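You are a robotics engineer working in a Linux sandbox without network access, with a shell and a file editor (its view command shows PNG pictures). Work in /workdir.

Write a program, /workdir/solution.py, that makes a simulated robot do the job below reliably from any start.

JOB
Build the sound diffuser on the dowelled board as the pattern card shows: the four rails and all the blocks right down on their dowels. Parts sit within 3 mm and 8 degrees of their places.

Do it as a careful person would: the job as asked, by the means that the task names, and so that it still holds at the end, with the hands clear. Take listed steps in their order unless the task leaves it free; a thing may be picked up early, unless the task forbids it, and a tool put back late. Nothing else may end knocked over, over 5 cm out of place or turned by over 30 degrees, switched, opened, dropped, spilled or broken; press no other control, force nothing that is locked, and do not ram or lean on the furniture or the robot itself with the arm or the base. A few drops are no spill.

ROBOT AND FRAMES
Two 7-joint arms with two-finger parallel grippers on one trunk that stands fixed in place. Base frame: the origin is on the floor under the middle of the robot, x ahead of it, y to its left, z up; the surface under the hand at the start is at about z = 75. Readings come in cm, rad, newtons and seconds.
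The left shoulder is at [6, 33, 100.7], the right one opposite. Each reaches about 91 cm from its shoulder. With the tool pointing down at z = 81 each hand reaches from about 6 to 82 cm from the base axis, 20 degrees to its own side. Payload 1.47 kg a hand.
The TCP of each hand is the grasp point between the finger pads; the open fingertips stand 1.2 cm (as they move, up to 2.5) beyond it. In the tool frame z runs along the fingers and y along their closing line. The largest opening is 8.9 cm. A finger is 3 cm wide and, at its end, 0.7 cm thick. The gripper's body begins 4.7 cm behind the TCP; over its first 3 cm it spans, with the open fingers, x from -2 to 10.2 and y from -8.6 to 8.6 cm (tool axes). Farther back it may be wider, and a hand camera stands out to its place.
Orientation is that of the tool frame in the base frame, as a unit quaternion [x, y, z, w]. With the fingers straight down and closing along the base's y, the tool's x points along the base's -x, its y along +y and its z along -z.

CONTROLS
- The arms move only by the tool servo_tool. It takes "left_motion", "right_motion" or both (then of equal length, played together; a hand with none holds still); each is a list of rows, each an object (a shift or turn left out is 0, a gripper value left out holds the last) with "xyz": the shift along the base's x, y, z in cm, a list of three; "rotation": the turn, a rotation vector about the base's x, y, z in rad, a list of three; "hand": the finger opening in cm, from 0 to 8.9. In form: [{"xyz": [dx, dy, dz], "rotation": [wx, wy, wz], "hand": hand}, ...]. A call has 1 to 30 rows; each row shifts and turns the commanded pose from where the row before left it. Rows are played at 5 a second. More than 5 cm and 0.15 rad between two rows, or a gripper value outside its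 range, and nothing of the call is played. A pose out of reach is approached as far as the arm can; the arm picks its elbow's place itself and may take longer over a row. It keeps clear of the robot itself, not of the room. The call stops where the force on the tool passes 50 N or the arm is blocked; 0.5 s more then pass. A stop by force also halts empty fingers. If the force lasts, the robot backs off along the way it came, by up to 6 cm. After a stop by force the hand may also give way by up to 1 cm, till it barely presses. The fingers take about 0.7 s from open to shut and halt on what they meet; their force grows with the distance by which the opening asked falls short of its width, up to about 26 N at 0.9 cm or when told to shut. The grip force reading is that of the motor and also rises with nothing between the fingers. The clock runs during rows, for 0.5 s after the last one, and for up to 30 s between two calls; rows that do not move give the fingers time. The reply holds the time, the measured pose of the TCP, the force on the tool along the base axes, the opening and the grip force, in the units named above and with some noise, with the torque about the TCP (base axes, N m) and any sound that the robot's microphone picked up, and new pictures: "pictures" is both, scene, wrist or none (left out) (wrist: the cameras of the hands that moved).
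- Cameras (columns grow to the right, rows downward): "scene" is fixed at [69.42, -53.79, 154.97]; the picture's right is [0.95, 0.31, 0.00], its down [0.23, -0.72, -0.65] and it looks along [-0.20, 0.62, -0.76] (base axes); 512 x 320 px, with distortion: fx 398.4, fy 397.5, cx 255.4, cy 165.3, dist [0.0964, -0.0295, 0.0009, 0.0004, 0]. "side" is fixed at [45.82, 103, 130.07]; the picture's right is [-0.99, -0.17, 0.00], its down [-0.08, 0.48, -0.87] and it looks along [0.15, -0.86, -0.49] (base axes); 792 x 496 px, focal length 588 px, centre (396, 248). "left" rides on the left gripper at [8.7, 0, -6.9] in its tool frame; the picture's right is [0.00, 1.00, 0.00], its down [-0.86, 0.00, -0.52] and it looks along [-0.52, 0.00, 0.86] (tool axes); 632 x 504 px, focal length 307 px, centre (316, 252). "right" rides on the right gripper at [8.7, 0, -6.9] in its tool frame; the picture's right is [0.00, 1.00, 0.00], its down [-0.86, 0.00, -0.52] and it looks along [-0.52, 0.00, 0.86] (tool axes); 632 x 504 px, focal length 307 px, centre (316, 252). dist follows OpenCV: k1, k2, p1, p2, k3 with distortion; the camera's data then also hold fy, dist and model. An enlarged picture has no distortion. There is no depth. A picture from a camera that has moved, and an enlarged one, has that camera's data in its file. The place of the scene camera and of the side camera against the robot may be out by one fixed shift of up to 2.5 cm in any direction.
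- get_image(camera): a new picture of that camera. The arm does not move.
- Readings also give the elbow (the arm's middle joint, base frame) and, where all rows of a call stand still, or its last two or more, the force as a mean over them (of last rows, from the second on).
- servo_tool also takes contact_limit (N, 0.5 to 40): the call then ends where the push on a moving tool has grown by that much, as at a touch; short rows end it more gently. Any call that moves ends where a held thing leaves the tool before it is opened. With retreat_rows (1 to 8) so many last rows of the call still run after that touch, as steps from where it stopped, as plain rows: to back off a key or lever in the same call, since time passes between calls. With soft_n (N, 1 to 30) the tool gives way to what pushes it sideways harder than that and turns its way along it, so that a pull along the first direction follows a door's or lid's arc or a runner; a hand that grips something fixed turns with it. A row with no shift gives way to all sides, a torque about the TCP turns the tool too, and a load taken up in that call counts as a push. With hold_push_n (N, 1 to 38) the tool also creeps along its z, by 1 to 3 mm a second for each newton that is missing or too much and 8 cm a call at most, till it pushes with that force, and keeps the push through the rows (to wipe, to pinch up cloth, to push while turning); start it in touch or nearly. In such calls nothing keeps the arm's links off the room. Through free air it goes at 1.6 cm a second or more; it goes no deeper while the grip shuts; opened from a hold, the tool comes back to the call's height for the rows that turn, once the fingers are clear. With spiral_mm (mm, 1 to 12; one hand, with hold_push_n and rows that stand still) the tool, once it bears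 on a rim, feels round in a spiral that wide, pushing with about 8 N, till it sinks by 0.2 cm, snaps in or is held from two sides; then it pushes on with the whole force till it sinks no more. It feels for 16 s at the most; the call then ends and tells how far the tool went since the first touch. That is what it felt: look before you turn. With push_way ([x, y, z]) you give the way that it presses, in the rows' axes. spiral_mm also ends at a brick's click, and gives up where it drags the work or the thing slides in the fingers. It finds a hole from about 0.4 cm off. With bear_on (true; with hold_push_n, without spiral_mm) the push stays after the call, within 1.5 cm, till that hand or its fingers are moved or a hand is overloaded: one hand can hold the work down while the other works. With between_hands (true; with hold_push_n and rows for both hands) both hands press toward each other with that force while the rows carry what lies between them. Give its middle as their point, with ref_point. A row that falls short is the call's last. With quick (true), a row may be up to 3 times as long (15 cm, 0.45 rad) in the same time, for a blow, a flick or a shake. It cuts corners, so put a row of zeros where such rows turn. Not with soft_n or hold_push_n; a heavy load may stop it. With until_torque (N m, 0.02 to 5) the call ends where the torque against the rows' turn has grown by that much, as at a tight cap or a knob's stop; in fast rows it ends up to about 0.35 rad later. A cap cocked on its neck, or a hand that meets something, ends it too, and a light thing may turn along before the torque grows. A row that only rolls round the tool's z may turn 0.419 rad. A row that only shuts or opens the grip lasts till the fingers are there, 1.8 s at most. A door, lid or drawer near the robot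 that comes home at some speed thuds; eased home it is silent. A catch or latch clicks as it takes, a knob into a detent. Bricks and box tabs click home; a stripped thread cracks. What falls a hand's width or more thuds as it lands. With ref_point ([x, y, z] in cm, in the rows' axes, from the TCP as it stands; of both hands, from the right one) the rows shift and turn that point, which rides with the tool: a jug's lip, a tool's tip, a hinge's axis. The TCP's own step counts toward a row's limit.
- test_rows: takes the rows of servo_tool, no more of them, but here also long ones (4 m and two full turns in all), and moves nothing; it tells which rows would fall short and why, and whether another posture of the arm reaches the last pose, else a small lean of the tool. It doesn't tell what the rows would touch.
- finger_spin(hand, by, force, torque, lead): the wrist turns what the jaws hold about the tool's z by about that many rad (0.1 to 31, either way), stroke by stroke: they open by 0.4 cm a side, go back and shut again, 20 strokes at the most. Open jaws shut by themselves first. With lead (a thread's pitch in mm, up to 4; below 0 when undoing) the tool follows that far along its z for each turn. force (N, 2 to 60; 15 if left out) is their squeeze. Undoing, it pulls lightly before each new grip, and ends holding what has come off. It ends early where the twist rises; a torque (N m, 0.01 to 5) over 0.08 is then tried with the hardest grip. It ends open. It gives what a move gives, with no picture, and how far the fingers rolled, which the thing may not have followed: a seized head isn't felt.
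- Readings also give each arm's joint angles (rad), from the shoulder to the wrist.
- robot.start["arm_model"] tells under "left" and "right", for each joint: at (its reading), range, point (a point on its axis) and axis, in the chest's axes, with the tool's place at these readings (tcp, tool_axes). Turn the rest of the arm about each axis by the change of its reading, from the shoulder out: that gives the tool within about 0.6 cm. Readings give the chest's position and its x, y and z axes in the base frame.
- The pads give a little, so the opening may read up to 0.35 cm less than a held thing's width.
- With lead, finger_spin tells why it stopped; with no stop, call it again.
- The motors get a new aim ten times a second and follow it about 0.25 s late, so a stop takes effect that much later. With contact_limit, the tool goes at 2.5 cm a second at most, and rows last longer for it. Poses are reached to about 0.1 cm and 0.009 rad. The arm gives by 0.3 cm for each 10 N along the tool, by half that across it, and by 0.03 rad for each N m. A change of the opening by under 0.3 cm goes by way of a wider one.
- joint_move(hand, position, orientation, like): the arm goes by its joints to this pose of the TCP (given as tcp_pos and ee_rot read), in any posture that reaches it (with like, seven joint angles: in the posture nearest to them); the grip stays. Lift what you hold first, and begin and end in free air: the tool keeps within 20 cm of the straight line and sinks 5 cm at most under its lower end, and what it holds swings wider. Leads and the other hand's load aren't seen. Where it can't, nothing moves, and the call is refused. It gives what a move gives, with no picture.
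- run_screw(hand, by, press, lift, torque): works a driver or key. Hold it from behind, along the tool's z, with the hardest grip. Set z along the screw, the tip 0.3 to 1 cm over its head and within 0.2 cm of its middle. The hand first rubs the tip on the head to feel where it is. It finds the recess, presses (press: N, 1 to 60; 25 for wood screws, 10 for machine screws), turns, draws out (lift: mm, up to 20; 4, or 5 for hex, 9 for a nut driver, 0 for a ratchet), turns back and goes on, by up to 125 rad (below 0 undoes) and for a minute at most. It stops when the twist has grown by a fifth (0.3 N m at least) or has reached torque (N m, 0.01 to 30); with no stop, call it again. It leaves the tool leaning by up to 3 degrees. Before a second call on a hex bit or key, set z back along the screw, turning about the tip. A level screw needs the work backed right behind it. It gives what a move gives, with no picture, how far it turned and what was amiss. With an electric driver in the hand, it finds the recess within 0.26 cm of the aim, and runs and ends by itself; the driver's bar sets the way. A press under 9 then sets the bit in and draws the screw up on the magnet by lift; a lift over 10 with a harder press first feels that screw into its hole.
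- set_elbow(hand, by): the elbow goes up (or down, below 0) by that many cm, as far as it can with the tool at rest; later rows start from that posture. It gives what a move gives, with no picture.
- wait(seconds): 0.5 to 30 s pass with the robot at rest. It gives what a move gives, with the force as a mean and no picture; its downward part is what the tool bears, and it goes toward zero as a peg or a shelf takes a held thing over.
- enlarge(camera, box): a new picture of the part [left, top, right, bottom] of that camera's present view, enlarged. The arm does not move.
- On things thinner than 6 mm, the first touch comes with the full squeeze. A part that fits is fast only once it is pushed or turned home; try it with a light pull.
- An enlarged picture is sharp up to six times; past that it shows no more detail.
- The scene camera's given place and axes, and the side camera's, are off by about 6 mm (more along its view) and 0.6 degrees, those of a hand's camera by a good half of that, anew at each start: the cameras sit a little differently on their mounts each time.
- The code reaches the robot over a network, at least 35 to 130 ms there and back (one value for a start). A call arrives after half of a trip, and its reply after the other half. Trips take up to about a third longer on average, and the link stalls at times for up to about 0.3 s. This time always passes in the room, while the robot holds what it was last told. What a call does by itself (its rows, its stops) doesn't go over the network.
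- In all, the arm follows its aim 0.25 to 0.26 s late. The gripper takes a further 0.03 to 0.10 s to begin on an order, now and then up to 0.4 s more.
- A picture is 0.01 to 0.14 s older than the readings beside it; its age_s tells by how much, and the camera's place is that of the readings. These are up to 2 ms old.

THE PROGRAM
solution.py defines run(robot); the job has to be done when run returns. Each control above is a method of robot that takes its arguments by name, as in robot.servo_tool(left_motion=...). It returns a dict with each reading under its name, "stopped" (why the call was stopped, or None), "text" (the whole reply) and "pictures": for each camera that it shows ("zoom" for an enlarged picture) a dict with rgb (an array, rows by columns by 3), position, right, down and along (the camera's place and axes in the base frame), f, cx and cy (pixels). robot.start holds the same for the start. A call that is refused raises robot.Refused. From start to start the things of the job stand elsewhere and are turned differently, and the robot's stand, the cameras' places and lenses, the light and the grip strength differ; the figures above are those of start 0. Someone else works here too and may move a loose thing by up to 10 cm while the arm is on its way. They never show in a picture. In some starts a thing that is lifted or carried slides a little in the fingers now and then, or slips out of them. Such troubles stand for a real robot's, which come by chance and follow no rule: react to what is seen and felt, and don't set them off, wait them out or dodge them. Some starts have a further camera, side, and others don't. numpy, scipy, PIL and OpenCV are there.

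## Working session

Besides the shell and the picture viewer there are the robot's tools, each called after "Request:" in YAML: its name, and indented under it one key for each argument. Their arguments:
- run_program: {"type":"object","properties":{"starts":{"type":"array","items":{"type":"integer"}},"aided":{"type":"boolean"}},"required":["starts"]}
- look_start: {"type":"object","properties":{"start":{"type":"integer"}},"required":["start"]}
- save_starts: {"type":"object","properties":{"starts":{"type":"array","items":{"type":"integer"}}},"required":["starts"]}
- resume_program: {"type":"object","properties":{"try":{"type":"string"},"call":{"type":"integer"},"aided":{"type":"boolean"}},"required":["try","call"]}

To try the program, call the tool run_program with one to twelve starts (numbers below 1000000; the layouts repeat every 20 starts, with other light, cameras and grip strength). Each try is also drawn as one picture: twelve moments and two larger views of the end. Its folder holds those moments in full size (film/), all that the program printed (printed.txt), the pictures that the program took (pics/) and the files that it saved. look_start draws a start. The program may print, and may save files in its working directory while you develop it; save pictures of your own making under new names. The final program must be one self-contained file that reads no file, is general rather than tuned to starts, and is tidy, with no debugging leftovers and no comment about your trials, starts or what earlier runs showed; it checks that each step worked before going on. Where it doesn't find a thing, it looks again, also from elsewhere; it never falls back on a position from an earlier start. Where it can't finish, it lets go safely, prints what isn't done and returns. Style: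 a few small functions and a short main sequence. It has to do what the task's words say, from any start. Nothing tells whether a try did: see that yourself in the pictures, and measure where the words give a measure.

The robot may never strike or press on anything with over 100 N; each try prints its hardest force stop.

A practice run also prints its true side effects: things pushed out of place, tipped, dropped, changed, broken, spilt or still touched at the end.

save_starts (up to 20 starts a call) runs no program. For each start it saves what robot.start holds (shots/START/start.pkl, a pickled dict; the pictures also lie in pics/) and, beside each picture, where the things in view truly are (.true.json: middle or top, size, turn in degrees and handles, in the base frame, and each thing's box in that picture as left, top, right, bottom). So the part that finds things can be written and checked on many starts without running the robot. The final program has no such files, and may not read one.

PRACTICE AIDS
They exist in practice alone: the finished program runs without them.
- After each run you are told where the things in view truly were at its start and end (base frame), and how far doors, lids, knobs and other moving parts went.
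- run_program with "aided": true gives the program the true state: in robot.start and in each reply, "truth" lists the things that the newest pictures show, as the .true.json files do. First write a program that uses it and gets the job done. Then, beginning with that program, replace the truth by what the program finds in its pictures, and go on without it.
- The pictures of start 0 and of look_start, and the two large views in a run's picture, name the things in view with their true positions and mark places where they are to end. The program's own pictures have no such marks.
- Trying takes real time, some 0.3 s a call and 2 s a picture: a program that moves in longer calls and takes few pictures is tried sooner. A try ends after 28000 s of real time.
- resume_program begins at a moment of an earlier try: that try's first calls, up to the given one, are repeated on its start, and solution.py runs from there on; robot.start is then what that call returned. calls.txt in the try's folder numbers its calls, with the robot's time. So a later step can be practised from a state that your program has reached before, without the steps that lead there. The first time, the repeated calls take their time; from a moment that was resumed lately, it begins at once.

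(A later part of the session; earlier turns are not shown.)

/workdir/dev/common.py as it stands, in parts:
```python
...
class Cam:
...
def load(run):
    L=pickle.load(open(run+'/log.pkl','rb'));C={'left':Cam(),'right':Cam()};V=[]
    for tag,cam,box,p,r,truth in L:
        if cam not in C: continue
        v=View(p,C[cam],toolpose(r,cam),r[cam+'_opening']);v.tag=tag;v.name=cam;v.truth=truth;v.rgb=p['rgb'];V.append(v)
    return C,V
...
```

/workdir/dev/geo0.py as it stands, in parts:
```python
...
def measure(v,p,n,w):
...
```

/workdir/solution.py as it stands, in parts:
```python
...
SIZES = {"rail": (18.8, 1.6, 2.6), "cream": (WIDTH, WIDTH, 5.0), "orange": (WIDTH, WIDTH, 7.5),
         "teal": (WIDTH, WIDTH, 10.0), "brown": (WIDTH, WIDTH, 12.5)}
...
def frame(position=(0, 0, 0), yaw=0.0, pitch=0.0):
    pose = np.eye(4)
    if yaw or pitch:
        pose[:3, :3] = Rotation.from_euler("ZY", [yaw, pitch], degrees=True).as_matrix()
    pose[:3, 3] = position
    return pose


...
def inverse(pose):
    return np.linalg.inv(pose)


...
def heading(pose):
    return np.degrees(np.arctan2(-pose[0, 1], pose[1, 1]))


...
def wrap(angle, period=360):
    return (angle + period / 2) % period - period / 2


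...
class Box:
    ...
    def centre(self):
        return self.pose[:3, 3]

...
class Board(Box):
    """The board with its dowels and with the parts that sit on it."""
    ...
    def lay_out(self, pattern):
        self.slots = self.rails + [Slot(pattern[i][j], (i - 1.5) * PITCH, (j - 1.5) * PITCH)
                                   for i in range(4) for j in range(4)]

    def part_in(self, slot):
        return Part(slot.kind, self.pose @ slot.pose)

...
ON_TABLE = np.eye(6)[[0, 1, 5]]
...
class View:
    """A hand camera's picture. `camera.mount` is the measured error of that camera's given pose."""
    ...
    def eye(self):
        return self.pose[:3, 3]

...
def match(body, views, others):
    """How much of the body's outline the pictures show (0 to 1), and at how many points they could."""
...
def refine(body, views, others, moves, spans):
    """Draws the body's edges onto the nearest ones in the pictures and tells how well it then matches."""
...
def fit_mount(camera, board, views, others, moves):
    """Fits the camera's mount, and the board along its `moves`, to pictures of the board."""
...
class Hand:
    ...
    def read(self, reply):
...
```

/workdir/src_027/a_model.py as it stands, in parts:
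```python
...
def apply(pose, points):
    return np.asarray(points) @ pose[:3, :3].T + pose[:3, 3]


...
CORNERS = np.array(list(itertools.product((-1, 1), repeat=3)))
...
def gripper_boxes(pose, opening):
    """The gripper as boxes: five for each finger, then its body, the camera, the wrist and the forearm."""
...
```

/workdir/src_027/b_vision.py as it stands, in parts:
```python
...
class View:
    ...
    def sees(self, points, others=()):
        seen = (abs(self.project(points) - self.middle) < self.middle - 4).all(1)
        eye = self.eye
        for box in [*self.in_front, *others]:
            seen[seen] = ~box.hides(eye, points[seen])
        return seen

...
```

View /workdir/pics/last_film.png

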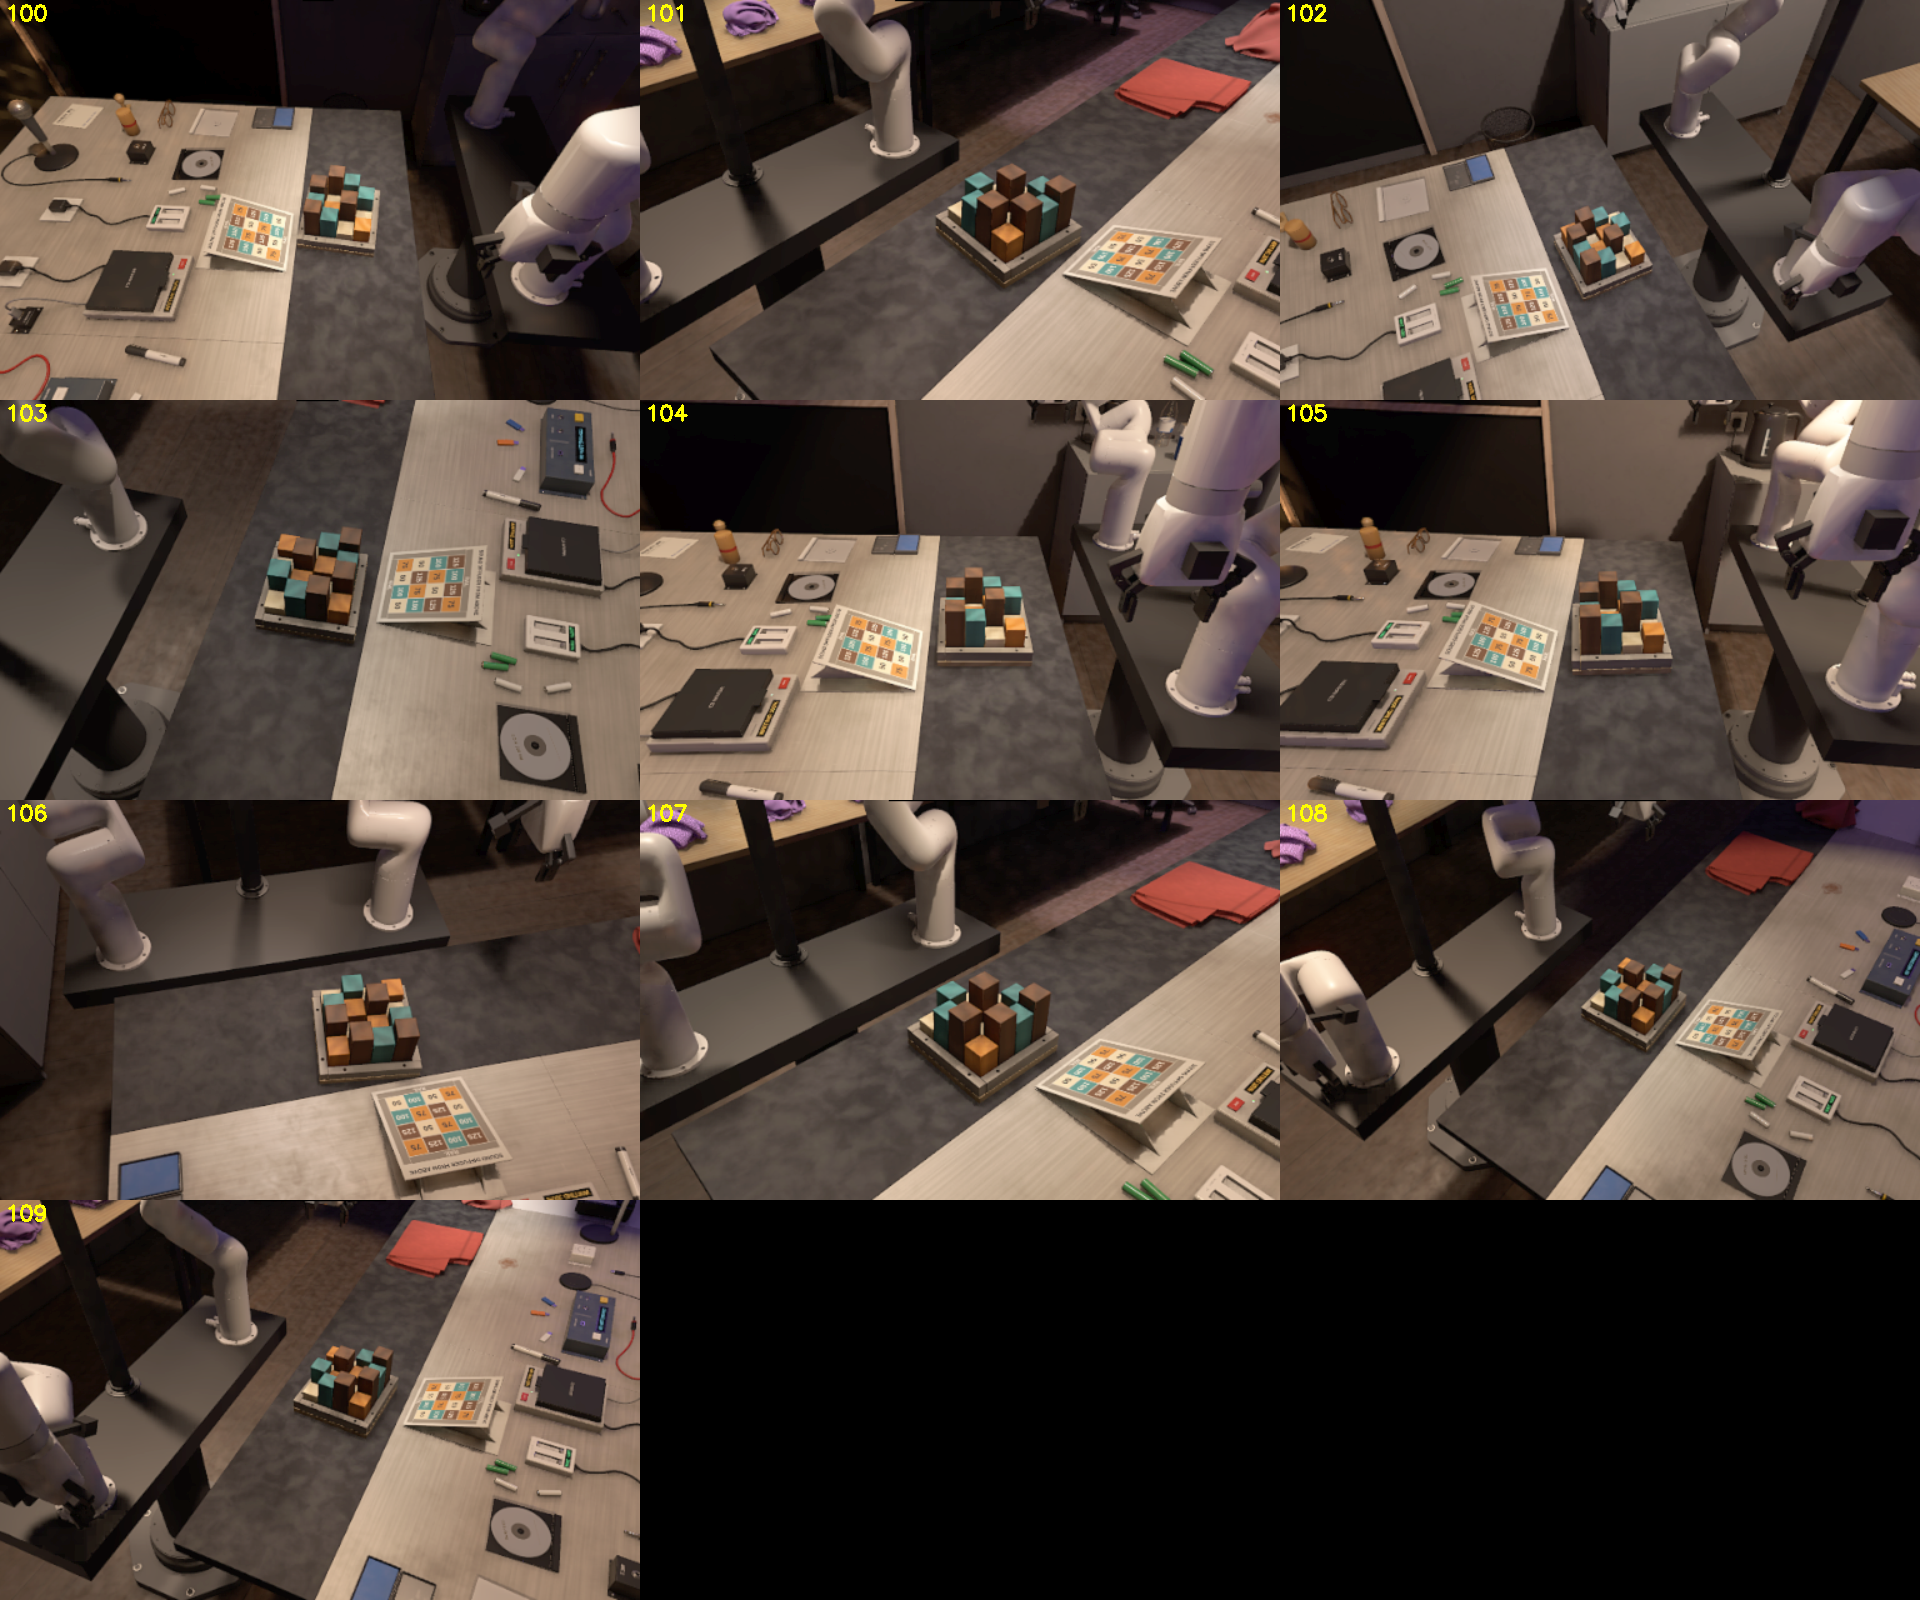

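View /workdir/pics/last_hand.png

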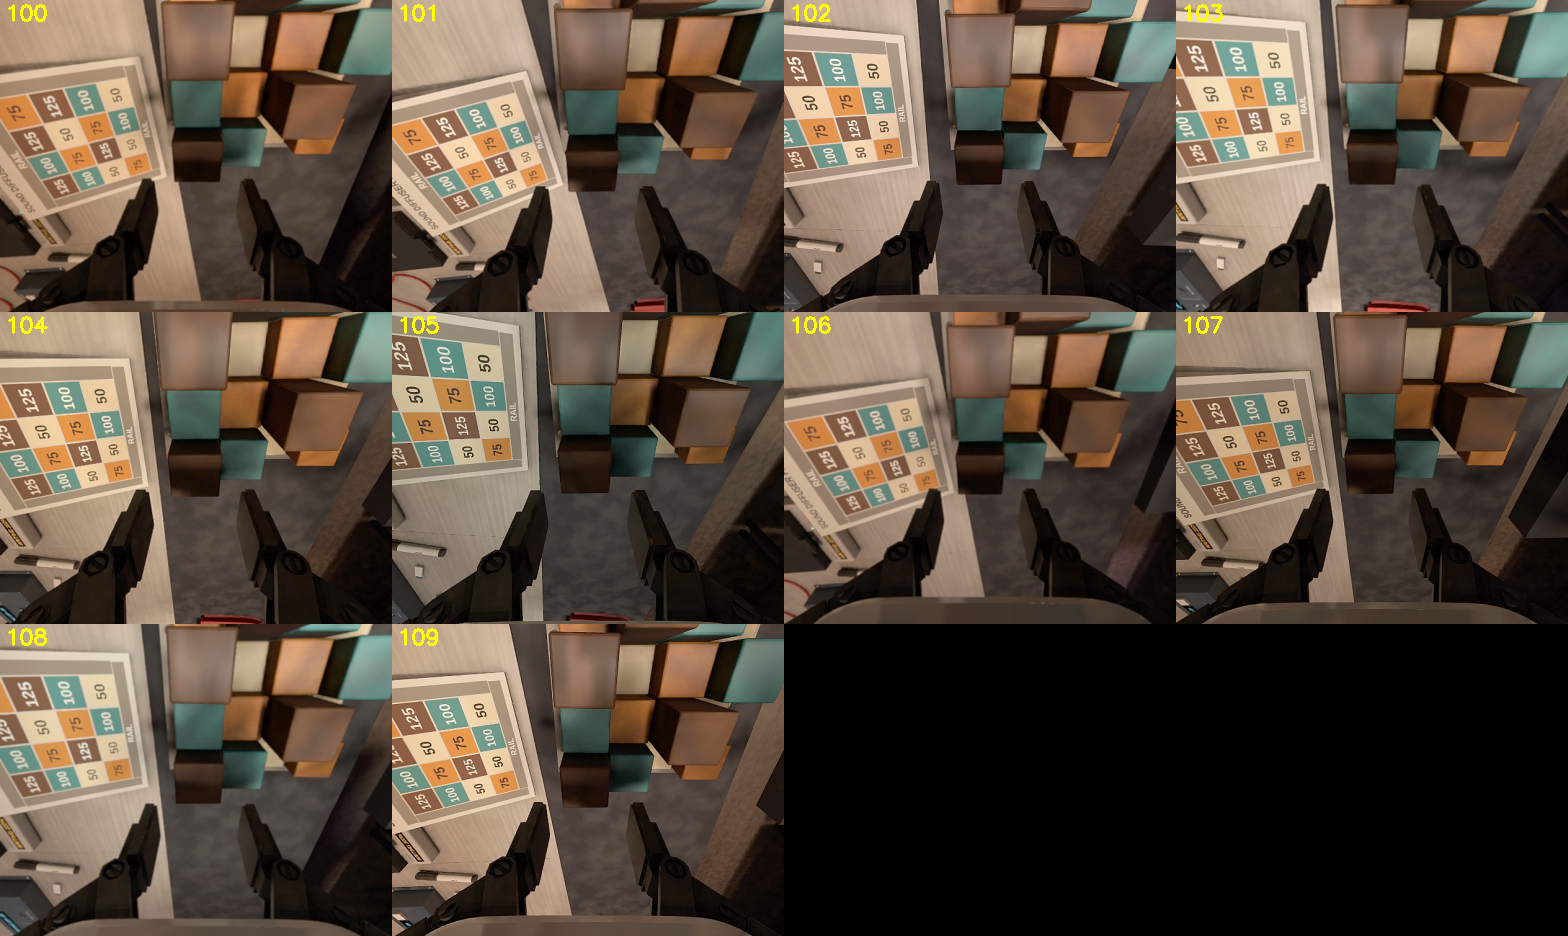

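```bash
cd /workdir && cat > dev/measure.py <<'EOF'
exec(open('/workdir/dev/common.py').read())
END={
100:"55.8 18.0 -96|55.6 8.5 -6 55.9 27.5 -6 65.3 17.9 84 46.2 18.2 84|54.3 24.6 175 48.7 12.3 84 57.7 15.7 84 49.6 20.8 84|58.1 19.9 -96 53.4 16.1 -6 61.5 11.0 174 50.0 25.1 -5|53.0 11.8 175 58.6 24.2 -6 49.1 16.5 -6",
101:"49.9 22.8 -100|40.4 23.6 80 49.1 13.3 -10 59.4 22.0 81 50.7 32.2 170|51.7 20.3 170 42.4 17.5 81 48.9 29.5 -10 43.9 26.0 79|47.4 21.1 -99 44.6 30.3 -10 52.4 24.6 -11 55.2 15.4 -9|43.2 21.7 80 53.1 28.8 -11 46.7 16.8 80",
102:"53.6 8.5 -86|52.2 17.9 4 63.0 9.9 -86 44.2 7.1 -86 54.9 -0.9 4|51.0 14.8 4 47.0 10.2 4 47.6 1.6 -177 55.8 6.5 94|55.6 10.7 -177 51.6 6.2 -176 60.4 2.5 94 46.7 14.5 94|51.8 1.9 -176 55.3 15.1 -87 59.9 11.0 93",
103:"54.8 24.7 -87|45.4 23.4 93 56.1 15.2 3 53.6 34.1 3 64.3 26.0 93|57.1 22.6 -87 48.7 17.9 92 52.3 31.0 4 48.3 26.5 93|52.8 22.4 3 48.0 30.8 -88 56.8 26.9 2 61.6 18.6 -177|56.7 31.2 2 53.0 18.1 93 48.5 22.2 94",
104:"49.9 17.2 -89|50.9 7.8 -179 48.9 26.7 -179 40.4 16.3 -89 59.4 18.2 -89|52.1 15.1 -179 43.6 10.6 2 43.4 19.2 1 47.7 23.6 -88|47.8 15.0 -89 43.3 23.5 -89 52.0 19.4 1 56.5 10.9 -179|47.8 10.7 91 52.0 23.7 -89 43.5 15.0 1",
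105:"55.0 23.9 -84|56.8 14.5 -174 45.7 22.0 96 53.2 33.2 6 64.4 25.7 96|57.4 21.9 6 49.3 16.7 6 52.2 30.0 7 48.4 25.3 97|53.1 21.5 96 47.9 29.6 -83 62.1 18.1 -173 56.9 26.2 96|53.6 17.2 97 56.5 30.5 -84 48.8 21.0 97",
106:"41.1 17.6 -96|31.6 17.9 83 41.4 27.1 -6 50.6 17.3 84 40.8 8.1 -6|39.7 24.2 84 34.0 11.9 -7 34.9 20.4 -6 43.0 15.2 84|43.5 19.5 -6 35.4 24.7 -96 38.8 15.7 84 46.8 10.5 174|34.5 16.2 84 44.0 23.7 174 38.3 11.4 174",
107:"45.1 11.4 -91|54.6 12.1 -91 44.4 21.0 -1 35.6 10.8 -91 45.7 1.9 -1|38.7 13.7 179 38.5 5.1 89 47.2 9.3 179 43.1 17.9 0|38.7 18.0 -91 47.3 13.5 -91 42.9 9.4 89 51.4 4.9 179|42.8 5.0 89 47.3 17.9 -91 38.6 9.4 89",
108:"49.4 19.4 -90|58.9 20.2 -90 39.9 18.7 90 48.7 28.9 0 50.2 10.0 0|43.0 21.6 90 43.0 13.0 89 51.6 17.3 -180 47.3 25.9 1|47.3 17.3 90 51.6 21.6 -90 55.9 13.0 -180 43.0 25.9 90|43.0 17.3 90 51.6 25.9 90 47.3 13.0 90",
109:"47.7 18.9 -94|57.2 19.1 -94 38.2 18.7 86 47.6 28.4 176 47.9 9.4 176|46.0 25.5 -94 49.7 16.6 -3 41.4 21.5 -4 40.9 12.9 176|45.4 16.9 -4 41.7 25.8 86 50.0 20.9 -94 53.7 12.0 177|41.1 17.2 -4 50.3 25.2 -4 54.3 20.6 -4"}
K=dict(c='cream',o='orange',t='teal',b='brown')
for s,t in END.items():
    G=[np.array(g.split(),float).reshape(-1,3) for g in t.split('|')];x,y,a=G[0][0]
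    b=Board(frame((x,y,75.9),a+90));b.lay_out([[K[c] for c in r] for r in "ctco tobc bcot obtb".split()])
    d=[];an=[]
    for kind,g in zip(SIZES,G[1:]):
        for px,py,pa in g:
            d.append(min(np.hypot(*(b.part_in(sl).centre[:2]-(px,py))) for sl in b.slots if sl.kind==kind));an.append(abs(wrap(pa-a,90)))
    for sl in b.slots: sl.filled=True
    F=sorted(glob.glob(f'/workdir/runs/027_start{s}/pics/*.png'),key=lambda f:int(f.split('/')[-1].split('_')[0]))
    p=json.load(open(F[-1][:-3]+'json'));p['rgb']=cv2.imread(F[-1])[...,::-1];c=Cam();v=View(p,c,frame((0,0,300)),5)
    q=fit_mount(c,b,[v],[],ON_TABLE[:0]);out=[]
    for sl in b.slots:
        if sl.kind in('teal','brown'):
            part=b.part_in(sl);sl.filled=False
            if match(part,[v],[b])[1]>=20:
                qq=refine(part,[v],[b],np.eye(6)[[0,1,2,5]],(.3,.3,.3,.1));e=inverse(b.part_in(sl).pose)@part.pose
                out.append(f'{sl.kind[0]}:{np.linalg.norm(e[:3,3])*10:.1f}mm/{abs(heading(e)):.0f}d/q{qq:.1f}')
            sl.filled=True
    print(s,f'listed: max {max(d)*10:.1f} mm {max(an):.0f} deg | picture q{q:.2f}',*out)
EOF
python3 dev/measure.py; for s in 100 101 102 103 104 105 106 107 108 109; do cat runs/027_start$s/printed.txt; echo; done | sed 's/the [a-z]* part/the X part/' | sort | uniq -c; grep -l slipped runs/027_*/printed.txt | wc -l; cmp solution.py runs/027_start109/solution.py && echo same
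```

```text
100 listed: max 1.2 mm 1 deg | picture q0.87 t:1.6mm/1d/q1.0 t:0.7mm/1d/q0.8 b:0.8mm/0d/q0.9 t:1.2mm/0d/q0.9 b:0.6mm/0d/q0.9 t:1.2mm/0d/q1.0 b:1.4mm/0d/q1.0
101 listed: max 1.1 mm 1 deg | picture q0.89 t:0.7mm/0d/q1.0 t:0.9mm/1d/q0.9 b:1.3mm/1d/q0.9 b:0.3mm/0d/q0.8 t:0.5mm/1d/q1.0 b:0.8mm/0d/q1.0 t:0.2mm/0d/q1.0 b:0.9mm/0d/q0.9
102 listed: max 1.6 mm 1 deg | picture q0.90 t:1.0mm/0d/q1.0 t:0.4mm/1d/q0.8 b:1.4mm/1d/q0.9 b:3.8mm/0d/q0.9 t:0.6mm/0d/q1.0 b:1.0mm/1d/q1.0 t:0.6mm/0d/q1.0 b:0.9mm/0d/q1.0
103 listed: max 1.1 mm 1 deg | picture q0.88 t:0.8mm/1d/q1.0 t:1.1mm/1d/q0.9 b:2.5mm/1d/q0.9 t:1.0mm/0d/q1.0 b:0.7mm/0d/q1.0 t:0.3mm/0d/q1.0 b:0.6mm/1d/q0.9
104 listed: max 0.9 mm 1 deg | picture q0.91 t:0.2mm/0d/q1.0 b:0.8mm/1d/q0.9 t:1.2mm/0d/q1.0 b:0.2mm/0d/q1.0 t:0.4mm/0d/q1.0 b:0.2mm/0d/q1.0
105 listed: max 1.3 mm 1 deg | picture q0.91 t:0.3mm/1d/q1.0 b:1.4mm/1d/q0.9 t:0.4mm/0d/q1.0 b:0.6mm/0d/q1.0 t:0.6mm/0d/q1.0 b:0.2mm/0d/q1.0
106 listed: max 1.3 mm 1 deg | picture q0.86 t:1.1mm/0d/q1.0 t:0.5mm/2d/q0.8 b:1.6mm/0d/q0.9 b:3.2mm/1d/q0.9 t:0.3mm/0d/q1.0 b:0.9mm/0d/q1.0 t:0.4mm/0d/q1.0 b:0.5mm/0d/q0.9
107 listed: max 1.2 mm 1 deg | picture q0.93 t:0.3mm/0d/q0.9 t:1.9mm/0d/q0.9 b:1.3mm/1d/q0.9 t:1.2mm/0d/q0.9 b:1.0mm/0d/q1.0 t:0.6mm/0d/q1.0 b:0.4mm/0d/q1.0
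108 listed: max 1.0 mm 1 deg | picture q0.83 t:1.9mm/0d/q1.0 t:2.3mm/0d/q0.8 b:1.8mm/1d/q0.8 t:0.5mm/1d/q1.0 b:0.5mm/0d/q0.9 t:0.7mm/0d/q1.0 b:1.0mm/0d/q0.9
109 listed: max 1.0 mm 1 deg | picture q0.91 t:0.2mm/0d/q1.0 t:1.7mm/0d/q0.6 b:1.1mm/0d/q0.9 b:1.7mm/0d/q0.8 t:1.1mm/0d/q0.9 b:0.8mm/1d/q1.0 t:1.0mm/0d/q1.0 b:0.5mm/0d/q1.0
     10 
     10 The diffuser is built.
      2 the X part is not where it was
     30 the X part slipped out of the fingers
      3 the elbow would come too low
      2 the fingers missed the part
      2 the hand met something on its way
7
same
```

```bash
cd /workdir && cat > dev/measure2.py <<'EOF'
exec(open('/workdir/dev/measure.py').read().split("for s,t in END")[0])
for s,t in END.items():
    x,y,a=np.array(t.split('|')[0].split(),float)
    b=Board(frame((x,y,75.9),a+90));b.lay_out([[K[c] for c in r] for r in "ctco tobc bcot obtb".split()])
    F=sorted(glob.glob(f'/workdir/runs/027_start{s}/pics/*_left.png'),key=lambda f:int(f.split('/')[-1].split('_')[0]))
    browns=[sl for sl in b.slots if sl.kind=='brown'];c=Cam();res={}
    for f in F[::-1][:14]:
        p=json.load(open(f[:-3]+'json'));p['rgb']=cv2.imread(f)[...,::-1];v=View(p,c,frame((0,0,300)),5)
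        if np.linalg.norm(v.eye[:2]-b.centre[:2])>22: continue
        best=None
        if f==F[-1]:
            for sl in b.slots: sl.filled=True
            fit_mount(c,b,[v],[],ON_TABLE[:0])
        m=c.mount
        for combo in itertools.product((1,0),repeat=4):
            for sl,k in zip(browns,combo): sl.filled=bool(k)
            q=match(b,[v],[])[0]
            if not best or q>best[0]: best=(q,combo)
        for sl,k in zip(browns,best[1]): sl.filled=bool(k)
        q=fit_mount(c,b,[v],[],ON_TABLE[:0]) if best[0]>.4 else 0
        for i,sl in enumerate(browns):
            part=b.part_in(sl);top=apply(part.pose,part.half*CORNERS[1::2])
            if q>.7 and sl.filled and v.sees(top).all():
                sl.filled=False
                if match(part,[v],[b])[1]>=35:
                    qq=refine(part,[v],[b],np.eye(6)[[0,1,2,5]],(.3,.3,.3,.1));e=inverse(b.part_in(sl).pose)@part.pose
                    if qq>.8: res.setdefault(i,[]).append(round(np.linalg.norm(e[:3,3])*10,1))
                sl.filled=True
        c.mount=m
    print(s,{i:[float(x) for x in r] for i,r in sorted(res.items())})
EOF
python3 dev/measure2.py
```

```text
Still running in the background as job /tmp/bash_jobs.1000/efa30c9393fe (pid 8847).
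```

```bash
cd /workdir; ps aux | grep measure2 | head -3; cat /tmp/bash_jobs.1000/efa30c9393fe/stdout /tmp/bash_jobs.1000/efa30c9393fe/stderr; uptime
```

```text
agent     9055  0.0  0.0   4320  2680 ?        S    05:51   0:00 grep measure2
100 {0: [0.8, 2.6, 2.7, 4.5, 5.2], 3: [1.4]}
101 {0: [1.2, 2.3, 1.7, 2.4], 2: [0.8], 3: [0.7]}
102 {0: [1.4, 1.5, 2.2, 0.2], 1: [0.3, 0.3, 0.3, 0.3], 2: [1.0, 0.6, 1.3, 2.4], 3: [0.9]}
103 {0: [2.5, 2.6, 2.9, 2.6, 2.8, 3.1, 0.6, 0.2], 1: [0.7], 2: [0.7, 0.9, 0.5, 0.6], 3: [0.6]}
104 {0: [0.8, 1.7, 1.7, 1.6, 2.1], 1: [0.3], 2: [0.2], 3: [0.2]}
105 {0: [1.4, 0.9, 0.9, 0.8, 1.1], 1: [0.3], 2: [0.3, 0.2], 3: [0.2]}
106 {0: [1.6, 2.4, 3.4, 3.4, 0.4, 1.7, 1.6], 2: [0.7], 3: [0.5]}
107 {0: [1.3, 1.8, 2.7, 0.6], 1: [0.3, 0.1, 0.3], 2: [0.3, 0.4, 0.8], 3: [0.4]}
108 {0: [1.8, 3.2, 4.6, 4.6, 3.0], 1: [1.1], 3: [1.1]}
109 {0: [1.1, 2.0, 1.2, 3.3, 1.5, 1.2, 1.0, 0.5, 0.6], 1: [0.3], 2: [0.8, 0.2, 0.2, 0.2], 3: [0.5]}
 05:51:56 up 13:24,  0 users,  load average: 0.98, 1.02, 0.95
```

```bash
cd /workdir && cat > dev/measure3.py <<'EOF'
exec(open('/workdir/dev/measure.py').read().split("for s,t in END")[0])
def vw(f,c):
    p=json.load(open(f[:-3]+'json'));p['rgb']=cv2.imread(f)[...,::-1];v=View(p,c,frame((0,0,300)),5)
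    hand=v.given@inverse(CAM);v.in_front=gripper_boxes(hand,5.3)[:-3];v.hand=hand;return v
CAM=np.eye(4);CAM[:3,:3]=np.diag([-1,1,-1])@np.array([[0,1,0],[-.857,0,-.515],[-.515,0,.857]]).T;CAM[:3,3]=(-8.7,0,6.9)
for s in map(int,sys.argv[1:]):
    x,y,a=np.array(END[s].split('|')[0].split(),float)
    b=Board(frame((x,y,75.9),a+90));b.lay_out([[K[c] for c in r] for r in "ctco tobc bcot obtb".split()])
    F=sorted(glob.glob(f'/workdir/runs/027_start{s}/pics/*_left.png'),key=lambda f:int(f.split('/')[-1].split('_')[0]))
    F=[f for f in F if not f.split('/')[-1].startswith('000')]
    c=Cam();V=[vw(f,c) for f in F[:5]];q0=fit_mount(c,b,V,[],ON_TABLE)
    browns=[sl for sl in b.slots if sl.kind=='brown']
    for sl in b.slots: sl.filled=True
    last=vw(F[-1],c);refine(b,[last],[],ON_TABLE,(.3,.3,.02))
    # pictures taken right after a brown block was let go, straight over its slot
    out=[]
    for i,sl in enumerate(browns):
        part=b.part_in(sl)
        for f in F[::-1][:60]:
            v=vw(f,c)
            if np.linalg.norm(v.hand[:2,3]-part.centre[:2])<1:
                sl.filled=False
                q=refine(part,[v],[],np.eye(6)[[2,5]],(.5,.1));e=inverse(b.part_in(sl).pose)@part.pose
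                out.append(f'b{i}: dz {e[2,3]*10:+.1f}mm {heading(e):+.0f}d q{q:.2f}');sl.filled=True;break
    print(s,f'cal {q0:.2f}',*out,sep=' | ',flush=True)
    for kind in 'brown','teal':
        out=[]
        for sl in b.slots:
            if sl.kind==kind:
                part=b.part_in(sl);sl.filled=False
                if match(part,[last],[b])[1]>=20:
                    refine(part,[last],[b],np.eye(6)[:3],(.08,.08,.5));e=inverse(b.part_in(sl).pose)@part.pose;out.append((e[:3,3]*10).round(1))
                sl.filled=True
        print('    last picture',kind,*out,flush=True)
EOF
OMP_NUM_THREADS=1 timeout 550 python3 dev/measure3.py 100 101 102 103 104 105 106 107 108 109
```

```text
100 | cal 0.93 | b0: dz -2.6mm +0d q0.54 | b1: dz -2.0mm +2d q0.61 | b2: dz -0.1mm +1d q0.32 | b3: dz -2.1mm -1d q0.44
    last picture brown [-0.2  0.7 -2.5] [-0.2  0.4 -1.7] [-0.3  1.  -3.5]
    last picture teal [-0.6  0.3 -3.3] [ 0.8  0.  -0. ] [ 0.3 -0.3 -1.4] [-0.1  1.2 -3.1]
101 | cal 0.96 | b0: dz -2.5mm +1d q0.44 | b1: dz -1.0mm +5d q0.45 | b2: dz -2.3mm +2d q0.39 | b3: dz -0.9mm -1d q0.47
    last picture brown [-0.3  0.1 -1.8] [0.7 0.1 0. ] [-0.   0.1 -1. ] [-0.3  0.7 -1.9]
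    last picture teal [-0.6 -0.  -2. ] [ 0.6  0.2 -3.7] [-0.3  0.3 -1.9] [-0.2  0.3 -1.7]
102 | cal 0.98 | b0: dz -1.1mm +1d q0.53 | b1: dz -2.6mm +0d q0.46 | b2: dz -1.8mm +5d q0.41 | b3: dz -1.5mm +0d q0.51
    last picture brown [-0.7  0.1 -1.9] [1.1 0.4 1.5] [-0.1  0.1 -0.5] [-0.1 -0.6 -0.8]
    last picture teal [-0.7  0.2 -1.7] [0.8 0.2 0.1] [-0.1  0.2 -0.9] [-0.4 -0.3 -2. ]
103 | cal 0.96 | b0: dz -2.4mm +1d q0.46 | b1: dz -2.3mm +3d q0.54 | b2: dz -0.1mm +1d q0.34 | b3: dz -1.9mm -2d q0.43
    last picture brown [-1.1  0.3 -3.4] [-0.1 -0.1 -1.3] [-0.5  0.5 -2.4]
    last picture teal [-1.   0.3 -2.9] [ 1.1 -0.  -3.6] [-0.2 -0.  -2. ] [-0.4  0.  -1.6]
104 | cal 0.97 | b0: dz -1.5mm +2d q0.48 | b1: dz -1.2mm +3d q0.54 | b2: dz -2.7mm +1d q0.47 | b3: dz -1.4mm -1d q0.48
    last picture brown [-0.4  0.3 -2. ] [0.  0.1 0.8] [-0.3  0.4 -1.8]
    last picture teal [ 0.2 -0.1 -1.4] [-0.4  0.5 -1.8]
105 | cal 0.98 | b0: dz -1.6mm +1d q0.56 | b1: dz -1.2mm +2d q0.54 | b2: dz -2.0mm -0d q0.53 | b3: dz -0.4mm -0d q0.51
    last picture brown [-0.5  0.3 -1.8] [-0.1  0.3 -0.2] [-0.1  0.4 -0.9]
    last picture teal [ 0.1  0.1 -1. ] [-0.5 -0.1 -1.2]
106 | cal 0.92 | b0: dz -2.6mm +3d q0.35 | b1: dz -1.7mm +6d q0.47 | b2: dz +0.5mm +5d q0.30 | b3: dz -2.2mm -1d q0.46
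    last picture brown [-0.4  0.4 -2.8] [ 0.6  0.2 -2.7] [-0.1  0.3 -2. ] [-0.4  0.6 -3. ]
    last picture teal [-0.8  0.2 -3.2] [ 1.   0.1 -5.5] [ 0.   0.1 -2.2] [-0.4  0.5 -3.1]
107 | cal 0.97 | b0: dz -0.8mm +0d q0.55 | b1: dz -1.6mm -1d q0.47 | b2: dz -1.0mm +1d q0.49 | b3: dz -0.5mm +0d q0.48
    last picture brown [-0.6  0.1 -1.5] [-0.1  0.   0.3] [-0.1 -0.2 -0.3]
    last picture teal [-0.4  0.2 -0.8] [ 1.1  0.2 -2.1] [ 0.2 -0.4 -0.2] [-0.5  0.2 -1. ]
108 | cal 0.93 | b0: dz -1.7mm +6d q0.39 | b1: dz -2.0mm +0d q0.27 | b2: dz +1.6mm +7d q0.20 | b3: dz -2.1mm -0d q0.45
    last picture brown [-1.  -0.1 -3.6] [-0.1  0.3 -2. ] [-0.3  0.6 -2.9]
    last picture teal [-1.3  0.2 -4.1] [ 1.1  0.1 -5.3] [-0.3  0.1 -2.1] [-0.3  0.5 -2.9]
109 | cal 0.97 | b0: dz -2.0mm -0d q0.56 | b1: dz -1.0mm +0d q0.65 | b2: dz -1.6mm -0d q0.51 | b3: dz -0.9mm -0d q0.51
    last picture brown [-0.6  0.2 -1.8] [ 0.5  0.2 -0.6] [-0.2  0.1 -0.1] [-0.3 -0.3 -0.4]
    last picture teal [-0.2  0.1 -1. ] [ 0.2  0.5 -0.3] [-0.1  0.6 -1.6] [-0.7  0.2 -1.7]
```

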